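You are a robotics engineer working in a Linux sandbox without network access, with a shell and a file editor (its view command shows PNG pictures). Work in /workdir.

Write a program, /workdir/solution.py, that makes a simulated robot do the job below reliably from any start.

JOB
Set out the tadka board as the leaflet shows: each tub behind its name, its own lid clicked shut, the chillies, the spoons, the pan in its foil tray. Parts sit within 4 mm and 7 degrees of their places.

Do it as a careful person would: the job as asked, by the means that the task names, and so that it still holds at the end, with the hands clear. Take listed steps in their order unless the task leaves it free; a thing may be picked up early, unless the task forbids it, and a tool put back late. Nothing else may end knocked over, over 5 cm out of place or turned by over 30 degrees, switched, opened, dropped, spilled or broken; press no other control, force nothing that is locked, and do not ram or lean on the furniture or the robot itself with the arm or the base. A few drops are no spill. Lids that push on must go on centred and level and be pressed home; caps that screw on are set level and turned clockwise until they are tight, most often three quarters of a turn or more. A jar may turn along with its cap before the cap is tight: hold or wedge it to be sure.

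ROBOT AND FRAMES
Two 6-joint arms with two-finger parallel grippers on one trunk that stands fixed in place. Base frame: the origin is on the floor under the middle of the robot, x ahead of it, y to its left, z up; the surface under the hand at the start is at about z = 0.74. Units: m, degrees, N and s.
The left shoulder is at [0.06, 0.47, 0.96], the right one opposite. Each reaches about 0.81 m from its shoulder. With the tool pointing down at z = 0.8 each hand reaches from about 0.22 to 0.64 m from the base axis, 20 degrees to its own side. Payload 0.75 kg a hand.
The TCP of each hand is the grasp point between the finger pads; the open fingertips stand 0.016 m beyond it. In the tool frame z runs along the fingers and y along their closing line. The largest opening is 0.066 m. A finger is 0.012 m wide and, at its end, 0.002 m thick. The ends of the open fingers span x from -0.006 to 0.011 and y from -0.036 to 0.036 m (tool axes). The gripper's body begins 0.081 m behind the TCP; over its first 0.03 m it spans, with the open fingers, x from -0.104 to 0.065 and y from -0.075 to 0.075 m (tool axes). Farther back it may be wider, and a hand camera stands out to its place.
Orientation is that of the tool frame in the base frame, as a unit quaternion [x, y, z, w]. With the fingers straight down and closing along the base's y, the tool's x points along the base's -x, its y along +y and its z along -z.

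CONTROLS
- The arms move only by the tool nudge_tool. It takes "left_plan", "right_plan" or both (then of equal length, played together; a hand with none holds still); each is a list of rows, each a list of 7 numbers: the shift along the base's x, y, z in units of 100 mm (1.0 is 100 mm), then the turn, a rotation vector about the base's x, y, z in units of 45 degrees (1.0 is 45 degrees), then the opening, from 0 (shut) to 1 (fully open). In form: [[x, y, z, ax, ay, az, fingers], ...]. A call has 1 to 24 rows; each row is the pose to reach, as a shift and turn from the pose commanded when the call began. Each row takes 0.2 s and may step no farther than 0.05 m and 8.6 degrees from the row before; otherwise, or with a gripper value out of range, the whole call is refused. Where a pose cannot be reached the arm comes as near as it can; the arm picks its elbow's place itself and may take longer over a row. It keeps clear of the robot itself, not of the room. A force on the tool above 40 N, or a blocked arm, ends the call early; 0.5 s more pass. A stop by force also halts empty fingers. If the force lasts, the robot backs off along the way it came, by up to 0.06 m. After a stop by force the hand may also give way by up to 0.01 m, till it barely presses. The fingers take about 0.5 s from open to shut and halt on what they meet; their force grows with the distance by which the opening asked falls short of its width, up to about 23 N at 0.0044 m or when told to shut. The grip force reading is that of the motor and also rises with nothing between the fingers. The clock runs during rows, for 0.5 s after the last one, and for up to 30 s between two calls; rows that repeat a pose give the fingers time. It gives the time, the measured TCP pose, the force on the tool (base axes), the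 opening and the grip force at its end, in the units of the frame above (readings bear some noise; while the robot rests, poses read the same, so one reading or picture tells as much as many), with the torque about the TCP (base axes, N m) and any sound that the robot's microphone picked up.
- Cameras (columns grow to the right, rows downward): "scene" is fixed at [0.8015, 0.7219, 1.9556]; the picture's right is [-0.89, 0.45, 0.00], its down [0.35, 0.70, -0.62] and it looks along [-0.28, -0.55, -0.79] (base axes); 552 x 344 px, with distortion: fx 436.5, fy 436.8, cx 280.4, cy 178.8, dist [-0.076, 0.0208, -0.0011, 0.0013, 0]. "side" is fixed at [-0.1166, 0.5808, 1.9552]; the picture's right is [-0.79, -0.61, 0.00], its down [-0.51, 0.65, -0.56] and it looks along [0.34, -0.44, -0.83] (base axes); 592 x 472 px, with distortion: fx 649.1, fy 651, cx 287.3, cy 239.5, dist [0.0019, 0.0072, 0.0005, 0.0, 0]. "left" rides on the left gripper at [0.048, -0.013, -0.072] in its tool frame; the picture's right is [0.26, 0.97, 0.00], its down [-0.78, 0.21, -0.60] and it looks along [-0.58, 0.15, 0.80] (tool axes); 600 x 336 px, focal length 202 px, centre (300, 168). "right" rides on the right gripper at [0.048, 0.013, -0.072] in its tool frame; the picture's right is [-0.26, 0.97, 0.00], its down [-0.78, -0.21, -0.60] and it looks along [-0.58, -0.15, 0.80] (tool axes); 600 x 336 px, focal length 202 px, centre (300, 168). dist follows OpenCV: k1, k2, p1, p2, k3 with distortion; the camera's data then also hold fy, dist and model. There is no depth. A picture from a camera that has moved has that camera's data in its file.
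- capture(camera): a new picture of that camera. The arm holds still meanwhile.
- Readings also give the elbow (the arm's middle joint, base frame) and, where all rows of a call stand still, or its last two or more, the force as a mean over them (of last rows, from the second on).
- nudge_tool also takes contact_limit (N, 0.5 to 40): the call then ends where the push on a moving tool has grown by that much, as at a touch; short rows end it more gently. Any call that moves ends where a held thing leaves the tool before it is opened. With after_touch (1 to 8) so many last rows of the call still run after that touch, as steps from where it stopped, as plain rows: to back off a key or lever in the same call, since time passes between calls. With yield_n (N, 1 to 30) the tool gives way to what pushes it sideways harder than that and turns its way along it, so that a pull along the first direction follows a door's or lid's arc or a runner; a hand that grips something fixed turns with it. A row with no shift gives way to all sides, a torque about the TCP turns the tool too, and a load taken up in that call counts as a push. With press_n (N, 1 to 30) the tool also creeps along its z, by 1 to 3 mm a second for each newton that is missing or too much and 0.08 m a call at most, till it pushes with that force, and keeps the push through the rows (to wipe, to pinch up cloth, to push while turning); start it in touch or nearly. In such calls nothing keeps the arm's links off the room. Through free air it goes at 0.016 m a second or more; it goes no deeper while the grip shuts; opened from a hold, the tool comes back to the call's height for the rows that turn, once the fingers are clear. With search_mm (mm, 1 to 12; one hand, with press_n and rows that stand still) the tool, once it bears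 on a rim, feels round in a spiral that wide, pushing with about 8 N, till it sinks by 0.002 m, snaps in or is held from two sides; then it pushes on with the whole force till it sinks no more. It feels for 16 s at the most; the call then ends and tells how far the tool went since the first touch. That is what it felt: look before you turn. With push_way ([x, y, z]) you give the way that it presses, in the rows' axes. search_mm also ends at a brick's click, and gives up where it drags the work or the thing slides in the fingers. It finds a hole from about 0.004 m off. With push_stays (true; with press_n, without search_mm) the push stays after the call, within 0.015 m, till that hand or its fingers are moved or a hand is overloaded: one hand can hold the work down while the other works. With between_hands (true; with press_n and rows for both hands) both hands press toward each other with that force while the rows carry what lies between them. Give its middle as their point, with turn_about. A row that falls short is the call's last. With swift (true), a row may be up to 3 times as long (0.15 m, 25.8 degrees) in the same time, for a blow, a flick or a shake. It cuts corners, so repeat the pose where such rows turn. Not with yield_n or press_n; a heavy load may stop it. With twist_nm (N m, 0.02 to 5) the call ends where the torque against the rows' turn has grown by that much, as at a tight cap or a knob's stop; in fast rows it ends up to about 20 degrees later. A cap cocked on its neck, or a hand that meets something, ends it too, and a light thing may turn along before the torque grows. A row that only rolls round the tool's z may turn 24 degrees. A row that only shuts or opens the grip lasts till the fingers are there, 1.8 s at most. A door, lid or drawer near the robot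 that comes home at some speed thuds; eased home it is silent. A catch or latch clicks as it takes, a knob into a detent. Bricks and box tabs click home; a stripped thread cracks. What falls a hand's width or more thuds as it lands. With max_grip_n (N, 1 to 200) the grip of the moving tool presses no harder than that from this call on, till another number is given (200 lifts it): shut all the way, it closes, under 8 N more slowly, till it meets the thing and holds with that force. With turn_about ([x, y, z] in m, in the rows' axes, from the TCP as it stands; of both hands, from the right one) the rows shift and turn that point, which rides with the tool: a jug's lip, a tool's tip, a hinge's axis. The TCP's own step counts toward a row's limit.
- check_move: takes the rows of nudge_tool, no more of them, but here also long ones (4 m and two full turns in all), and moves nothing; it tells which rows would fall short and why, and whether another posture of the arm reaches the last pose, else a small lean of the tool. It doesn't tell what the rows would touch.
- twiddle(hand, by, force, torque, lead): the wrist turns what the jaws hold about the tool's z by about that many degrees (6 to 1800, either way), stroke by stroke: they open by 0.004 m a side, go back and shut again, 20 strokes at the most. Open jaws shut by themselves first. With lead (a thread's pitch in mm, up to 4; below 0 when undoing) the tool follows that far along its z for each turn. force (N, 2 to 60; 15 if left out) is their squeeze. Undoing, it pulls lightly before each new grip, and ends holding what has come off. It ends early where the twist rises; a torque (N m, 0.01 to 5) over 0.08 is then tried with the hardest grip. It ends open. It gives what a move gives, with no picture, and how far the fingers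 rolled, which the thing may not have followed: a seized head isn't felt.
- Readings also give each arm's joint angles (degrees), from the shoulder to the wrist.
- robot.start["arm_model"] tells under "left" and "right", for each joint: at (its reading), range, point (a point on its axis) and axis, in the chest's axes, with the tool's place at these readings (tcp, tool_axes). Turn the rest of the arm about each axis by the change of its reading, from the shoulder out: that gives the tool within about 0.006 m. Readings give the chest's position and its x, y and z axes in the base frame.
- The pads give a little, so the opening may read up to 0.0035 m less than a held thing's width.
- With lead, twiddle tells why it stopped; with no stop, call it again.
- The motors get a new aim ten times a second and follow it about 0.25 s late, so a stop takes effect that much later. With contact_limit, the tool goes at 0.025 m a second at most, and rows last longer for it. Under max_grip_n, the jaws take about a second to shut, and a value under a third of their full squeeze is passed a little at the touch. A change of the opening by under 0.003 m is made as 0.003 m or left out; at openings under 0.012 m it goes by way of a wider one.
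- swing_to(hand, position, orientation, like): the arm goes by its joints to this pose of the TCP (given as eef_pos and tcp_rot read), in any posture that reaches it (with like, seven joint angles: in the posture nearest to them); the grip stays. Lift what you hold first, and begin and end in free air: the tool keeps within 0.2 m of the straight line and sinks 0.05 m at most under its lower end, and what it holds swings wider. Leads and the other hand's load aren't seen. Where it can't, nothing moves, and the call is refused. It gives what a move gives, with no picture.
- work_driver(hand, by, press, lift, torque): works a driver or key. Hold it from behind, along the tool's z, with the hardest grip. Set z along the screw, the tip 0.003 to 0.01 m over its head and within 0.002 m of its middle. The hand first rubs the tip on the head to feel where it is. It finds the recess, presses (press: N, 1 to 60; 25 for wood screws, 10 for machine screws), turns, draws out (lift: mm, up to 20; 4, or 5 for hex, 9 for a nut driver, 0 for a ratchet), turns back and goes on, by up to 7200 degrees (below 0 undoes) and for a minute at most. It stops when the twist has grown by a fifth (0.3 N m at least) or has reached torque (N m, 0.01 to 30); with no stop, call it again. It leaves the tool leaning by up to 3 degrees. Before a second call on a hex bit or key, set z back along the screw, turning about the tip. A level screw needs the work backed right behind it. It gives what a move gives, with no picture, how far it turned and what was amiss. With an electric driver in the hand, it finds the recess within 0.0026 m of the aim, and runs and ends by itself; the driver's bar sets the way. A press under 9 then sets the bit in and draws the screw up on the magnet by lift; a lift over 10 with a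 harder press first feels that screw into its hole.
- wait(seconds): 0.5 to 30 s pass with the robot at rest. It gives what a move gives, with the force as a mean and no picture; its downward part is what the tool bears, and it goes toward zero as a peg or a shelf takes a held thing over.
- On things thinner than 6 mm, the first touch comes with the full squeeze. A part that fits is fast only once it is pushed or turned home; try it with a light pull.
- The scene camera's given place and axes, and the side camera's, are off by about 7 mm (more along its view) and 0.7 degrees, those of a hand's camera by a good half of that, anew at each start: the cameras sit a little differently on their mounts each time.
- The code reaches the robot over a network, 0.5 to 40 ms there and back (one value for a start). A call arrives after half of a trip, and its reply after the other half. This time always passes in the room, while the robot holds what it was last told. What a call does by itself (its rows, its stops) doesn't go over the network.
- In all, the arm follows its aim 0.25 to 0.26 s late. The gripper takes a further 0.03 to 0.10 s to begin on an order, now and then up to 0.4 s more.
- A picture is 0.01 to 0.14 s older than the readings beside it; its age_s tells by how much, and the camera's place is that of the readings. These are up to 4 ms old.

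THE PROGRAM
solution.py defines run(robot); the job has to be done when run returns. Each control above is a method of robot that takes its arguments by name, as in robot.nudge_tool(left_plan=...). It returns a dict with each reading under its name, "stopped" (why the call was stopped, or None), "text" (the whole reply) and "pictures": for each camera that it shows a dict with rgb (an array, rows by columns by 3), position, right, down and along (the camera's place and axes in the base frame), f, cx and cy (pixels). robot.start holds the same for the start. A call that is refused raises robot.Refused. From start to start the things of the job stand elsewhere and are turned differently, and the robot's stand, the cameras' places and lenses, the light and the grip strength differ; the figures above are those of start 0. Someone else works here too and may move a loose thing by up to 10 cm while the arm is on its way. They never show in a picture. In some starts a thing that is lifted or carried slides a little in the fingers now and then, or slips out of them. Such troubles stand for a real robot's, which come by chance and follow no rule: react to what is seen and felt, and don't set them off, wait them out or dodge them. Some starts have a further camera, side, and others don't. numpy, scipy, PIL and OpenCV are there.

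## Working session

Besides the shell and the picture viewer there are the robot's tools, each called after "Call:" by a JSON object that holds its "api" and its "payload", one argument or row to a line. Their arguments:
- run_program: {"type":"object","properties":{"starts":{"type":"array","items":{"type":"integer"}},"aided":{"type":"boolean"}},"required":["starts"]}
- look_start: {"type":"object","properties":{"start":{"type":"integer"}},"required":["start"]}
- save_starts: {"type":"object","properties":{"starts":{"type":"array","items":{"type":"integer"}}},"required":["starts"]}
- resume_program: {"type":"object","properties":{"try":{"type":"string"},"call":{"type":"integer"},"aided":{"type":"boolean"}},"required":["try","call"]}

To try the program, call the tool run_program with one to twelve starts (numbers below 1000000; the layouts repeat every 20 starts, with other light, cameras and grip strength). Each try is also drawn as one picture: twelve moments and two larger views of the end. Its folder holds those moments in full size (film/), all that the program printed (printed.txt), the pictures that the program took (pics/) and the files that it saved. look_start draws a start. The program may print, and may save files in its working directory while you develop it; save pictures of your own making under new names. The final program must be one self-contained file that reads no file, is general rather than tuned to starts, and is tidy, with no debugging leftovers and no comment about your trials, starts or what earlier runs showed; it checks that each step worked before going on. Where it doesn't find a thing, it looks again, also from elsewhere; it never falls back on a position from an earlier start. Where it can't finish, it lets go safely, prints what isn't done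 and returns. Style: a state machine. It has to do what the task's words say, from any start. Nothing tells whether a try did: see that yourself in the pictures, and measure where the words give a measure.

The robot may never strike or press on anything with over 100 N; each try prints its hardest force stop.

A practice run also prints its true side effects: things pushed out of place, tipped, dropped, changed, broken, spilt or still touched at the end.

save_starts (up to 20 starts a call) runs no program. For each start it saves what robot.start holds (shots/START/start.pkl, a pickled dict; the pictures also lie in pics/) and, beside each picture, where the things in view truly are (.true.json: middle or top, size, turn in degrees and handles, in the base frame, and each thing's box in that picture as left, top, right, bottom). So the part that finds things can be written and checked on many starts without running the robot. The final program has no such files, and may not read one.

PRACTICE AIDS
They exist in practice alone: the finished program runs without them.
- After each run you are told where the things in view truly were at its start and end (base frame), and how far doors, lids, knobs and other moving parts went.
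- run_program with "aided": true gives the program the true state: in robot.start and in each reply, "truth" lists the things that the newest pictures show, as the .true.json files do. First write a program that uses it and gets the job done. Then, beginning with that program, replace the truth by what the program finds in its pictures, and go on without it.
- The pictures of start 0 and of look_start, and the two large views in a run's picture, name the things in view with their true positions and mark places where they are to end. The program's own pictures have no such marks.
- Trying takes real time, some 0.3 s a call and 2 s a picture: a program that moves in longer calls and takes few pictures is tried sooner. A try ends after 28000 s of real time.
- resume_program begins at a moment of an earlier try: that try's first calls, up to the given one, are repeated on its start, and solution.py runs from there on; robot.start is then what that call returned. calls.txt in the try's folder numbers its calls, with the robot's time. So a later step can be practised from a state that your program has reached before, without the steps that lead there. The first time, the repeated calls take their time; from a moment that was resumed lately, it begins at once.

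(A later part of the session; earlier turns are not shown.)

```bash
cd /workdir/dev && cat > fo16.py <<'E'
from util import *
j=snap('028_start41',0); cal=j.calibration; sc=j.scene
def view(f):
    c=json.load(open(f[:-4]+'.json')); c=c.get('camera',c) if isinstance(c.get('camera'),dict) else c
    p=dict(c); p['rgb']=cv2.imread(f)[...,::-1].copy(); h='left' if 'left' in f else 'right'
    q=joints_for(h,cam_pose(c)@inverse(cal.mounts[h])); v=View(p,cal.camera(h,q),h,q); cover_fingers(v,cal.tool(h,q),.066); sc.watch_board(v); return v
V=[view(f'../runs/030_start41/pics/{n}_left.png') for n in (330,332,335)]
foil=sc.foil; foil.place=None; solids=sc.blinds(foil); area=area_round(np.array([.362,.085,0]),.15)
for h in (MAT_TOP,BOARD_TOP):
    for g in likely_places(foil,V,solids,foil.rests[0],h,area,3):
        f=fit_thing(foil,g,V,solids); print(h,(g[:3,3]/MM).round(),(f.place[:3,3]/MM).round(),f.share,f.seen,f.painted)
g=pose((.362,.085,.766)); f=fit_thing(foil,g,V,solids,0,foil.leeway+spread([.12,.12,0],5*MM)); print((f.place[:3,3]/MM).round(),tilt_of(f.place)/DEG,f.share,f.seen,f.painted)
sheet('p',[overlay(v,foil,f.place,.18,400) for v in V],3)
E
python3 fo16.py; grep -n "^def fit_outline" -A62 ../src/20_vision.py; grep -n "^class Fit" -A24 ../src/20_vision.py
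```

```text
0.749 [220.  83. 749.] [222.  83. 747.] 0.3344947735191638 287 0.8954703832752613
0.749 [240.  79. 749.] [240.  79. 750.] 0.34965034965034963 286 0.7552447552447552
0.749 [220. -13. 749.] [220. -14. 748.] 0.3181818181818182 220 0.8545454545454545
0.766 [360.  87. 766.] [361.  88. 765.] 0.4197860962566845 374 0.9197860962566845
0.766 [320. -37. 766.] [319. -37. 765.] 0.4126984126984127 252 0.26587301587301587
0.766 [244. -33. 766.] [246. -33. 764.] 0.40217391304347827 184 0.6304347826086957
[364.  87. 765.] 3.8451548655331864 0.5013774104683195 363 0.9449035812672176
291:def fit_outline(views, shape, guess, prior, centre=None, search=0, solids=(), tries=1):
292-    """Fits a thing's pose; shape(eye) is its outline in its own frame. Searches in the first view."""
293-    centre = guess[:3, 3] if centre is None else centre
294-    information = np.linalg.inv(prior)
295-
296-    def in_sight(view, place):
297-        outline = shape(apply(inverse(place), view.eye)).placed(place)
298-        return outline[view.sees(outline.points, solids)]
299-
300-    def refine(twist, reaches):
301-        for reach in reaches:
302-            offsets, jacobians, colours = [], [], []
303-            for view in views:
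304-                outline = in_sight(view, twisted(guess, twist, centre))
305-                offset, across = find_edges(view, outline, reach)
306-                offsets.append(offset)
307-                jacobians.append(edge_jacobian(view, outline.points, across, centre + twist[3:]))
308-                colours.append(view.painted(outline.paint, view.project(outline.points) + 2.5 * across))
309-            offsets = np.concatenate(offsets)
310-            seen, found = len(offsets), np.isfinite(offsets)
311-            if seen < 8:
312-                return Fit(guess, centre)
313-            offsets, jacobian = offsets[found], np.vstack(jacobians)[found]
314-            step, scale = np.zeros(6), max(0.4, reach / 4)
315-            for _ in range(4):
316-                weighted = jacobian.T / (1 + ((offsets - jacobian @ step) / scale) ** 2) / (4 * scale ** 2)
317-                normal = weighted @ jacobian + information
318-                step = np.linalg.solve(normal, weighted @ offsets - information @ twist)
319-            twist = twist + step
320-        leeway = np.maximum(0.9, 0.7 * MM * np.linalg.norm(jacobian[:, 3:], axis=1))
321-        matched = int((np.abs(offsets - jacobian @ step) < leeway).sum())
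322-        return Fit(twisted(guess, twist, centre), centre + twist[3:], seen, matched,
323-                   np.concatenate(colours).mean(), np.linalg.inv(normal))
324-
325-    outline = in_sight(views[0], guess)
326-    if search == 0 or len(outline) < 8:
327-        return refine(np.zeros(6), (4, 3, 2.5, 2))
328-    points = np.repeat(outline.thinned(20).points, 2, 0)
329-    directions = np.tile(np.eye(2), (len(points) // 2, 1))
330-    jacobian = edge_jacobian(views[0], points, directions, centre)
331-    gain = np.linalg.solve(jacobian.T @ jacobian / 25 + information, jacobian.T @ directions / 25)
332-    reaches = (7, 5, 4, 3, 2, 2) if search > 12 else (4, 3, 2.5, 2, 2)
333-    fits = [refine(gain @ shift, reaches) for shift in best_shifts(views[0], outline, search, tries)]
334-    return max(fits, key=lambda fit: fit.merit)
335-
336-
337-def sweep(view, slopes, outline, origins, yaws):
338-    """The summed agreement of the outline set at each origin and yaw, and how much of it is in sight."""
339-    axes = view.camera[:3, :3]
340-    cos, sin = (np.float32(f(yaws))[:, None] for f in (np.cos, np.sin))
341-
342-    def turned(vectors):
343-        parts = (vectors * (1, 1, 0), np.cross(UP, vectors), vectors * UP)
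344-        level, quarter, upright = (np.float32(part @ axes).T[:, None] for part in parts)
345-        return level * cos + quarter * sin + upright
346-
347-    x, y, z = turned(outline.points) + np.float32((origins - view.eye) @ axes).T[:, :, None]
348-    z = np.maximum(z, 0.002)
349-    x, y = x / z, y / z
350-    (ax, ay, az), (ix, iy, iz) = turned(outline.along), turned(outline.inward)
351-    across = np.stack([ay - y * az, x * az - ax], -1)
352-    side = np.sign(across[..., 0] * (ix - x * iz) + across[..., 1] * (iy - y * iz))
353-    across *= (side / (np.hypot(across[..., 0], across[..., 1]) + 1e-6))[..., None]
268:class Fit:
269-    """A fitted pose, how many edge points were in sight and matched, and the spread of its twist."""
270-    place: np.ndarray
271-    centre: np.ndarray
272-    seen: int = 0
273-    matched: int = 0
274-    painted: float = 0.0
275-    covariance: np.ndarray = field(default_factory=lambda: np.eye(6))
276-
277-    @property
278-    def share(self):
279-        return self.matched / max(1, self.seen)
280-
281-    @property
282-    def merit(self):
283-        return self.matched * self.share
284-
285-
286-def spread(turn, shift):
287-    """A covariance of a twist from its standard deviations."""
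288-    return np.diag(np.r_[np.broadcast_to(turn, 3), np.broadcast_to(shift, 3)] ** 2 + 1e-14)
289-
290-
291-def fit_outline(views, shape, guess, prior, centre=None, search=0, solids=(), tries=1):
292-    """Fits a thing's pose; shape(eye) is its outline in its own frame. Searches in the first view."""
```

View /workdir/view/p.png

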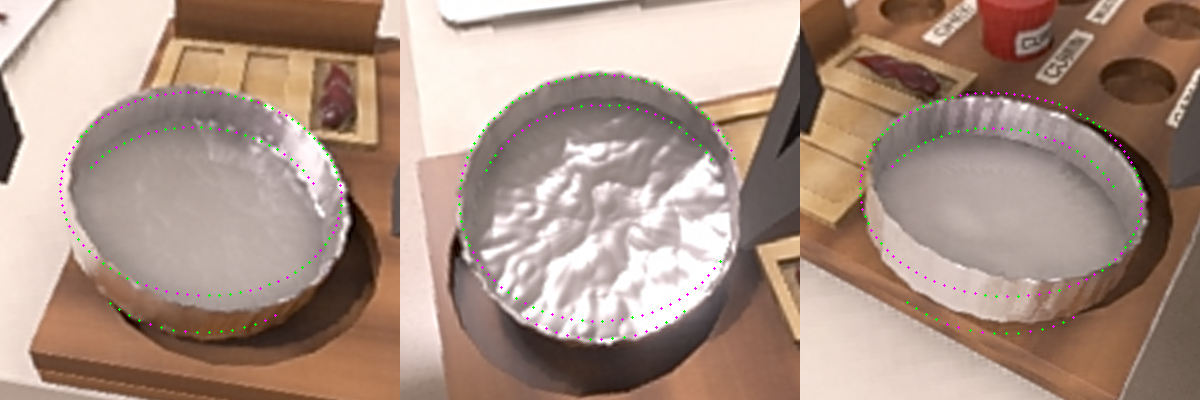

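```bash
cd /workdir/dev && python3 - <<'E'
from ed import sub
sub('40_','''def find(thing, views, solids, area):
    """The fit of the thing if the views show it in this area, else None."""
    for rest in thing.rests:''','''def fit_askew(thing, guess, views, solids):
    """Fits a thing that may lean to any side."""
    leans = np.vstack([np.zeros(3), 12 * DEG * bearings(np.arange(6) * 60 * DEG)])
    guesses = [twisted(guess, np.r_[lean, 0, 0, 0], apply(guess, thing.middle)) for lean in leans]
    return max((fit_thing(thing, guess, views, solids, 16, thing.leeway + SLANT) for guess in guesses),
               key=lambda fit: fit.merit)


def find(thing, views, solids, area):
    """The fit of the thing if the views show it in this area, else None."""
    def worth(fit):
        return fit.matched / (fit.seen + 60) * min(1, 2 * fit.painted)

    doubtful = []
    for rest in thing.rests:''')
sub('40_','''            fits.sort(key=lambda fit: -fit.matched / (fit.seen + 60) * min(1, 2 * fit.painted))
            if fits and thing.accepts(fits[0]):
                return fits[0]
    return None''','''            if fits and thing.accepts(max(fits, key=worth)):
                return max(fits, key=worth)
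            doubtful += fits
    fits = [fit_askew(thing, fit.place, views, solids) for fit in sorted(doubtful, key=worth)[-2:]
            if isinstance(thing, Part)]
    return max((fit for fit in fits if thing.accepts(fit) and fit.share > 0.65), key=worth, default=None)''')
sub('40_','SIGHT = 0.45\n','SIGHT = 0.45\nSLANT = spread([7 * DEG, 7 * DEG, 0], 5 * MM)\n')
sub('45_','''        leeway, slant = thing.leeway.copy(), spread([0.12, 0.12, 0], 5 * MM)
''','''        leeway = thing.leeway.copy()
''')
sub('45_','leeway + slant * (on','leeway + SLANT * (on')
sub('45_','0, leeway + slant)\n','0, leeway + SLANT)\n')
sub('45_','askew = fit_thing(thing, thing.place, views, solids, 20, leeway + slant)','askew = fit_askew(thing, thing.place, views, solids)')
sub('50_','''    points, needs = np.vstack([points, *load]), np.r_[needs, np.full(len(load), 2 * MM)]
''','''    sags = [2 * MM + 0.1 * norm(point - FINGERTIP) for point in load]
    points, needs = np.vstack([points, *load]), np.r_[needs, sags]
''')
sub('30_','''            if self.grip > 1.6 or self.width < 1.9 * MM:
''','''            if self.grip > max(1.5, 3.2 - 0.12 * attempt) + 3.5 * max(0.0, self.width / MM - 2.7):
''')
sub('26_','''        """It fits tightly: its far edge goes in first and is pushed against the wall, then it is twisted home."""
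        away = -unit(grip * (1, 1, 0))
        entry = ((10, -4, 20, 0), (10, -4, 3, 0), (10, 0, 3, 2), (4, 0, 3, 2), (0, 0, 1, 2))
        return ([(self.dipped(away, tilt, shift, height), force * away) for tilt, shift, height, force in entry]
                + [(pose(height * MM * UP, rot_z(side * 5 * DEG)), side * 1.5 * np.cross(away, UP))
                   for side, height in ((1, 1), (-1, 0), (1, 0), (-1, -1), (0, -2))])
''','''        """It fits tightly: its far edge goes in first and is kept to the wall, while the rest is twisted down."""
        away = -unit(grip * (1, 1, 0))
        stages = [(self.dipped(away, 8, -4, height), NO_PUSH) for height in (22, 6)]
        for k, (tilt, height) in enumerate(zip(np.linspace(6, -3, 10).clip(0), np.linspace(6, -2, 10))):
            side = (-1) ** k * (0 < k < 9)
            stages.append((pose(rotation=rot_z(side * 4 * DEG)) @ self.dipped(away, tilt, 0.5, height),
                           0.7 * away + side * np.cross(away, UP)))
        return stages
''')
E
sed -i 's/^for h in (MAT_TOP,BOARD_TOP):/f=find(foil,V,solids,area); print((f.place[:3,3]\/MM).round(),tilt_of(f.place)\/DEG,f.share); sys.exit()\nfor h in ():/' fo16.py; python3 fo16.py
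cd .. && python3 - <<'E'
s=open('exp/x2.py').read()
s=s.replace("if s.tries[State.RECOVER]<5 else []","if s.tries[State.RECOVER]<6 and s.scene.foil.place is not None else []").replace("(0,2,-2)","(0,1,-1)")
s=s.replace("_log('  RESULT',_K[0],","t=s.transfer; tl=s.scene.board.place@t.target@t.grasp; o=math.atan2(*(tl[:3,3]-shoulder(t.arm.hand))[1::-1]); _log('  RESULT',_K[0],round(wrap(heading_of(t.arm.hand,tl)-o)/DEG),")
open('exp/x2.py','w').write(s)
E
python3 dev/build.py dev/trace.py exp/res.py exp/x2.py
```

```text
[363.  85. 765.] 13.414394385167672 0.8418079096045198Traceback (most recent call last):
  File "<stdin>", line 33, in <module>
  File "/workdir/dev/ed.py", line 5, in sub
    s=open(f).read(); assert s.count(a)==n,(f,a,s.count(a)); open(f,'w').write(s.replace(a,b))
                             ^^^^^^^^^^^^^
AssertionError: ('/workdir/src/45_scene.py', '0, leeway + slant)\n', 2)
```

Call:
{"api": "resume_program", "payload": {
  "try": "015_start41",
  "call": 215,
  "aided": true
}}

```text
start 41: the program ran to its end; ended at 696 s after 225 calls; force stops 0; side effects: none; picture: runs/031_start41/film.png
truly, at the start (base frame, m): tadka board middle [0.483, 0.03, 0.771], turned -87.0 degrees; ghee tub middle [0.607, -0.195, 0.773], turned -90.0 degrees; hing tub middle [0.527, -0.195, 0.773], turned -90.0 degrees; cumin tub middle [0.607, -0.355, 0.773], turned -90.0 degrees; mustard tub middle [0.527, -0.275, 0.773], turned -90.0 degrees; garlic tub middle [0.539, -0.364, 0.773], turned 158.0 degrees; turmeric tub middle [0.596, -0.288, 0.773], turned 118.0 degrees; large ghee spoon middle [0.609, 0.313, 0.818], turned -92.0 degrees; medium cumin spoon middle [0.61, 0.417, 0.811], turned -92.0 degrees; small hing spoon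 middle [0.606, 0.366, 0.806], turned -92.0 degrees; foil drip tray middle [0.505, 0.426, 0.762], turned -92.0 degrees; black tadka pan middle [0.377, 0.386, 0.77], turned -84.0 degrees; whole chilli middle [0.433, 0.294, 0.755], turned -101.0 degrees; whole chilli middle [0.485, 0.291, 0.755], turned -92.0 degrees; whole chilli middle [0.538, 0.289, 0.755], turned -83.0 degrees; yellow lid middle [0.367, -0.275, 0.755], turned 90.0 degrees
truly, at the end (base frame, m): tadka board middle [0.407, 0.005, 0.771], turned -90.0 degrees; ghee tub middle [0.607, -0.195, 0.773], turned -90.0 degrees; hing tub middle [0.527, -0.195, 0.773], turned -90.0 degrees; cumin tub middle [0.42, -0.032, 0.776], turned -94.0 degrees; mustard tub middle [0.527, -0.275, 0.773], turned -90.0 degrees; garlic tub middle [0.539, -0.364, 0.773], turned 157.0 degrees; turmeric tub middle [0.613, -0.263, 0.773], turned 119.0 degrees; large ghee spoon middle [0.609, 0.313, 0.818], turned -92.0 degrees; medium cumin spoon middle [0.61, 0.417, 0.811], turned -92.0 degrees; small hing spoon middle [0.605, 0.366, 0.806], turned -92.0 degrees; foil drip tray middle [0.346, 0.076, 0.768], turned 32.0 degrees; black tadka pan middle [0.366, 0.382, 0.77], turned -99.0 degrees; whole chilli middle [0.459, 0.037, 0.774], turned 0.0 degrees; whole chilli middle [0.485, 0.291, 0.755], turned -92.0 degrees; whole chilli middle [0.538, 0.289, 0.755], turned -83.0 degrees; yellow lid middle [0.367, -0.275, 0.755], turned 90.0 degrees
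Setback on trying to lower it into its place and let go (foil tray): the left arm was stopped: stopped in row 2 (left hand): the held thing left the tool; the commanded pose is now the measured one
Setback on trying to bring it over its place (foil tray): it has slipped out
Setback on trying to choose the hand, the grasp and the way (foil tray): no grasp will do
Setback on trying to choose the hand, the grasp and the way (foil tray): no grasp will do
Setback on trying to choose the hand, the grasp and the way (foil tray): no grasp will do
Setback on trying to choose the hand, the grasp and the way (foil tray): no grasp will do
```

```bash
cd /workdir/dev && python3 - <<'E'
from ed import sub
sub('45_','askew = fit_thing(thing, thing.place, views, solids, 20, leeway + slant)','askew = fit_askew(thing, thing.place, views, solids)')
sub('45_','0, leeway + slant)\n','0, leeway + SLANT)\n')
sub('50_','''    points, needs = np.vstack([points, *load]), np.r_[needs, np.full(len(load), 2 * MM)]
''','''    sags = [2 * MM + 0.1 * norm(point - FINGERTIP) for point in load]
    points, needs = np.vstack([points, *load]), np.r_[needs, sags]
''')
sub('30_','''            if self.grip > 1.6 or self.width < 1.9 * MM:
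''','''            if self.grip > max(1.5, 3.2 - 0.12 * attempt) + 3.5 * max(0.0, self.width / MM - 2.7):
''')
sub('26_','''        """It fits tightly: its far edge goes in first and is pushed against the wall, then it is twisted home."""
        away = -unit(grip * (1, 1, 0))
        entry = ((10, -4, 20, 0), (10, -4, 3, 0), (10, 0, 3, 2), (4, 0, 3, 2), (0, 0, 1, 2))
        return ([(self.dipped(away, tilt, shift, height), force * away) for tilt, shift, height, force in entry]
                + [(pose(height * MM * UP, rot_z(side * 5 * DEG)), side * 1.5 * np.cross(away, UP))
                   for side, height in ((1, 1), (-1, 0), (1, 0), (-1, -1), (0, -2))])
''','''        """It fits tightly: its far edge goes in first and is kept to the wall, while the rest is twisted down."""
        away = -unit(grip * (1, 1, 0))
        stages = [(self.dipped(away, 8, -4, height), NO_PUSH) for height in (22, 6)]
        for k, (tilt, height) in enumerate(zip(np.linspace(6, -3, 10).clip(0), np.linspace(6, -2, 10))):
            side = (-1) ** k * (0 < k < 9)
            stages.append((pose(rotation=rot_z(side * 4 * DEG)) @ self.dipped(away, tilt, 0.5, height),
                           0.7 * away + side * np.cross(away, UP)))
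        return stages
''')
E
bash lg.sh 031 | head -40;  python3 - <<'E'
from util import *
R,L,F=rec('031_start41')
for k in range(15,24):
    t=truth_of(L[k][2],'foil'); r=L[k][2]; p=truth_of(L[k][2],'pan')
    if 'left_eef_pos' in r: print(k,len(L[k][1]['left_plan']),r['left_eef_pos'],t and (t['centre'],t['tilt']),p and (p['centre'],p['yaw']),r['left_gripper_width'],r['left_grip_force'])
k=[k for k in range(15,24) if L[k][0]=='nudge_tool' and len(L[k][1]['left_plan'])>12][0]
print(np.array(L[k][1]['left_plan'])[:,:3].T*100)
E
```

```text
  left head -60->-150 lean 10 off 0mm 0d cpu 1.2
  refit foil tray p3 ok 0.87/283 change r[-0. -0.  0.] s[-1.1  0.3  0.5] 
GRASP foil tray #6 t362
  nip 4.2/0.3 4.5/0.1 3.0/0.8 2.7/2.5
  w 3.0 g 3.3
  EVENT left stopped in row 2 (left hand): the held thing left the tool; the commanded pose is now the measured one None
  !! Setback the left arm was stopped: stopped in row 2 (left hand): the held thing left the tool; the commanded pose is now the measured one
RECOVER foil tray #36 t400
  lower [0. 0.] -> -3.2 r[-0.   0.3 -0.2] s[ 0.3  0.8 -1.2] [5.4, -0.1, -2.7]
  refit foil tray p10 ok 0.89/297 change r[-0. -0. -0.] s[0.3 4.9 0.1] 
  RESULT 0 -58 (array([-354.5,  158.8,   -4. ]), 0) PLAN False
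  left head -60->-150 lean 10 off 0mm 0d cpu 1.3
  refit foil tray p13 ok 0.82/297 change r[-0. -0. -0.] s[-0.  -0.1 -0.1] 
GRASP foil tray #65 t445
  nip 3.3/0.4 3.6/0.0 2.7/0.3 2.7/2.9
  w 3.0 g 3.5
  lower [0. 0.] -> -3.2 r[ 0.2  0.5 -0.3] s[-4.7 -1.7 -1.2] [3.3, -5.1, -0.9]
  refit foil tray p18 ok 0.79/260 change r[ 0.3 -6.2 -0. ] s[ 5.9 -0.1  8.2] miss r[ 6.3  0.3 -0. ] s[0.1 5.9 8.2] 
  RESULT 1 -95 (array([-1.1,  2.6,  7. ]), 8) PLAN False
  left head 46->-90 lean 15 off 0mm 135d cpu 3.6
  refit foil tray p21 ok 0.81/281 change r[-0.2 -2.2 -0. ] s[-1.3  0.3 -0.1] miss r[8.5 0.1 0. ] s[-0.1  4.6  8.1] 
GRASP foil tray #109 t506
  nip 3.9/0.5 3.3/0.0 3.0/1.0 3.0/1.6 2.7/2.9
  w 3.0 g 4.2
  lower [0. 0.] -> -1.7 r[-0.1 -0.3 -0.5] s[-2.8 -2.9  0.3] [2.9, -5.8, -2.3]
  refit foil tray p26 ok 0.82/225 change r[-0.1 -0.6  0. ] s[ 0.  -1.6  0.1] miss r[   0.4    0.7 -135. ] s[ 1.6 -0.   0.1] 
  RESULT 2 -41 (array([0.4, 0.2, 0. ]), 0) CHOOSE True
  left head 60->-120 lean 10 off 0mm 45d cpu 3.5
  refit foil tray p29 ok 0.88/227 change r[-0.1 -0.2 -0. ] s[-0.2  0.1  0. ] miss r[   0.6    0.9 -135. ] s[ 1.5 -0.2  0.1] 
GRASP foil tray #156 t576
  nip 3.6/1.5 4.5/1.4 3.6/1.6 3.6/1.4 3.3/2.5
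  w 2.4 g 0.1
  !! Setback it has slipped out
RECOVER foil tray #169 t591
  LOST foil tray
FIND foil tray #172 t594
  search foil tray None 
  missing ['foil tray'] cpu 2
FIND foil tray #179 t608
  search foil tray [ 819. -440.  750.] tilt 0
15 1 [0.5592, 0.4558, 0.783] ([0.506, 0.427, 0.762], 0) ([0.377, 0.386, 0.77], -84.0) 0.0111 0.1
16 2 [0.5596, 0.4559, 0.783] ([0.506, 0.427, 0.762], 0) ([0.377, 0.386, 0.77], -84.0) 0.0027 2.5
17 3 [0.5567, 0.4558, 0.799] ([0.504, 0.428, 0.776], 3) ([0.377, 0.386, 0.77], -84.0) 0.003 3.3
18 23 [0.3745, 0.0284, 0.8351] ([0.348, 0.073, 0.803], 13) ([0.366, 0.382, 0.77], -99.0) 0.003 3.2
20 1 [0.3775, 0.0285, 0.8247] ([0.351, 0.073, 0.792], 14) ([0.366, 0.382, 0.77], -99.0) 0.003 3.1
21 1 [0.3769, 0.0285, 0.827] ([0.351, 0.074, 0.795], 13) ([0.366, 0.382, 0.77], -99.0) 0.003 3.4
22 1 [0.3775, 0.0287, 0.8257] ([0.351, 0.073, 0.793], 13) ([0.366, 0.382, 0.77], -99.0) 0.003 3.0
23 1 [0.3769, 0.0288, 0.8252] ([0.351, 0.074, 0.793], 13) ([0.366, 0.382, 0.77], -99.0) 0.003 3.4
[[  -1.49   -2.34   -2.78  -11.21  -20.79  -30.41  -40.05  -49.71  -59.36  -69.03  -78.69  -88.8   -95.56 -105.7  -116.5  -126.26 -136.03 -145.81 -155.59 -165.39
  -175.19 -185.   -189.91]
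 [  -0.49   -0.67   -0.76  -13.37  -36.3   -59.14  -81.79 -104.43 -127.08 -149.71 -172.35 -194.8  -218.77 -241.37 -263.65 -286.28 -308.9  -331.49 -354.06 -376.61
  -399.12 -421.61 -432.84]
 [   4.64   24.75   34.8    30.24   30.01   29.8    29.57   29.38   29.22   29.1    29.01   26.95   21.49   21.4    21.23   21.19   21.16   21.14   21.13   21.13
    21.14   21.16   21.17]]
```

```bash
cd /workdir/dev && python3 - <<'E'
from util import *
R,L,F=rec('031_start41')
for k in range(26,39):
    t=truth_of(L[k][2],'foil'); r=L[k][2]
    if 'left_eef_pos' in r: print(k,len(L[k][1]['left_plan']),(np.array(L[k][1]['left_plan'][-1][:3])*100).round(1),r['left_eef_pos'],t and (t['centre'],t['tilt'],t['yaw']),r['left_gripper_width'],r['left_grip_force'],bool(r['stopped']))
E
python3 fo7.py 031; sed -n 40,72p ../src/24_gripper.py
```

```text
26 1 [ 0.8 -0.6  0.5] [0.377, 0.0286, 0.8252] ([0.35, 0.073, 0.793], 13, 178.0) 0.003 3.4 False
27 1 [-0.7  0.7 -0.3] [0.3759, 0.0296, 0.825] ([0.35, 0.074, 0.793], 13, 178.0) 0.003 3.5 False
28 1 [ 1.2 -1.   0.5] [0.3761, 0.0294, 0.8251] ([0.35, 0.074, 0.793], 13, 178.0) 0.003 2.5 False
29 4 [ -2.7   3.5 -25.6] [0.3762, 0.0296, 0.8088] ([0.349, 0.075, 0.779], 10, 178.0) 0.0027 2.1 False
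30 1 [ 1.8  5.9 11.6] [0.3748, 0.0329, 0.8082] ([0.348, 0.079, 0.778], 11, 178.0) 0.0027 2.5 False
31 4 [  0.9  -5.6 -21.1] [0.3773, 0.0301, 0.7963] ([0.35, 0.079, 0.774], 8, 177.0) 0.0027 2.1 False
32 3 [  1.2  -2.2 -10.2] [0.3789, 0.0284, 0.7869] ([0.35, 0.078, 0.772], 7, 177.0) 0.003 3.3 False
33 4 [17.7  8.6  8.4] [0.3867, 0.0336, 0.7829] ([0.351, 0.078, 0.772], 7, -179.0) 0.0027 1.9 False
34 7 [-36.1 -24.6  -6.7] [0.3671, 0.0203, 0.7855] ([0.347, 0.074, 0.774], 9, 171.0) 0.003 2.6 False
35 7 [37.1 24.7  7.9] [0.3887, 0.0363, 0.7822] ([0.356, 0.084, 0.775], 9, -178.0) 0.0027 1.1 False
36 7 [-37.  -24.7  -8.9] [0.3756, 0.0258, 0.7845] ([0.346, 0.075, 0.775], 8, 179.0) 0.003 3.3 True
37 24 [182.3 433.7  66.5] [0.5546, 0.4543, 0.8549] ([0.504, 0.428, 0.831], 16, -91.0) 0.003 3.2 False
38 1 [ -5.1  -0.6 -25.7] [0.5536, 0.4542, 0.8327] ([0.503, 0.428, 0.809], 16, -91.0) 0.003 3.3 False

9 grasp:
11 grasp:
13 grasp:
15 grasp: (1,1,13)t10 (-3,0,12)t11 (-3,2,8)t8 (-1,2,6)t7 (-1,3,6)t7 (3,-1,8)t9 (-7,8,9)t9 (2,-2,9)t8
70 grasp:
72 grasp:
74 grasp:
76 grasp: (4,1,12)t14 (0,-2,12)t12 (1,-1,7)t6 (1,-1,5)t5 (0,2,7)t7 (2,-2,6)t6 (-1,2,7)t7 (1,-2,6)t6 (1,-2,4)t5 (1,1,6)t7o (1,2,7)t8o
114 grasp: (2,0,6)t7
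116 grasp: (2,-1,6)t7o (2,-1,6)t6
118 grasp: (2,-1,6)t6o (3,-1,6)t7
120 grasp: (3,-1,6)t6o (3,-1,6)t6
122 grasp: (3,-1,6)t6o (3,-1,6)t6 (0,-2,18)t5 (-5,3,12)t12 (2,-5,12)t13 (2,-4,6)t6 (2,-2,1)t1 (2,-1,1)t1 (2,-1,0)t1 (2,-1,0)t0 (3,-1,0)t0 (2,-1,-1)t0 (2,-1,0)t0o (2,0,0)t0o
159 grasp: (2,-1,0)t0
161 grasp: (2,-1,0)t0o (2,-1,0)t0
163 grasp: (2,-1,0)t0o (2,-1,-1)t0
165 grasp: (1,-1,0)t0o (2,-1,0)t0
167 grasp: (1,-1,0)t0o (2,-1,-1)t0 (3,-1,3)t3 (2,-1,2)t2 (2,-1,2)t2o
                        lattice((-35, 0, 35), (-35, 0, 35), (-130, -170, -210))])
    return points, 1 * MM + 0.05 * (FINGERTIP[2] - points[:, 2])


def pinch(point, heading, lean, depth=0.0):
    """The tool's pose with the point between its fingers, this deep behind their tips."""
    rotation = tool_rotation(heading, lean)
    return pose(point - rotation @ (FINGERTIP - depth * UP), rotation)


def finger_outline(width):
    outline = Outline(Paint(contrast=0.25))
    for side, (outer, front, back, inner) in zip((1, -1), on_fingers(FINGER_EDGES, width)):
        outline.line(outer, front, (-1, 0, 0), 25, FALLS)
        outline.line(front, back, (0, side, -1), 6, FALLS)
        outline.line(back, inner, (1, side, 0), 30, FALLS)
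    return outline


def cover_fingers(view, tool, width):
    for piece in FINGER_PIECES:
        for points in on_fingers(piece, width):
            view.cover(apply(tool, points))


def fit_fingers(pictures, mount):
    """Fits the open fingers to what stays dark in all the pictures. Gives that view and the fit."""
    brightest = np.max([picture["rgb"].max(2) for picture in pictures], 0)
    backlit = np.maximum(brightest, 1.6 * np.percentile(brightest, 25) + 10)
    view, outline = View({**pictures[0], "rgb": np.dstack([backlit] * 3)}, mount), finger_outline(FULL_OPENING)
    fits = [fit_outline([view], lambda eye: outline, pose(mount[:3, 2] * depth * MM), spread(1 * DEG, 6 * MM),
                        view.eye, search=40, tries=2) for depth in (-14, -5, 5, 14)]
    return view, max(fits, key=lambda fit: fit.merit)
```

```bash
cd /workdir; ls; wc -l src/*.py; ls runs | tail -5
```

```text
dev
exp
log.txt
pics
runs
shots
solution.py
src
src_v1
src_v2
start0
tools
view
   185 src/10_geometry.py
   356 src/20_vision.py
    72 src/24_gripper.py
    42 src/25_board.py
   363 src/26_things.py
   356 src/30_arm.py
    91 src/40_find.py
   136 src/45_scene.py
   136 src/50_plan.py
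    82 src/55_drag.py
   428 src/60_job.py
  2247 total
027_start41
028_start41
029_start0
030_start41
031_start41
```

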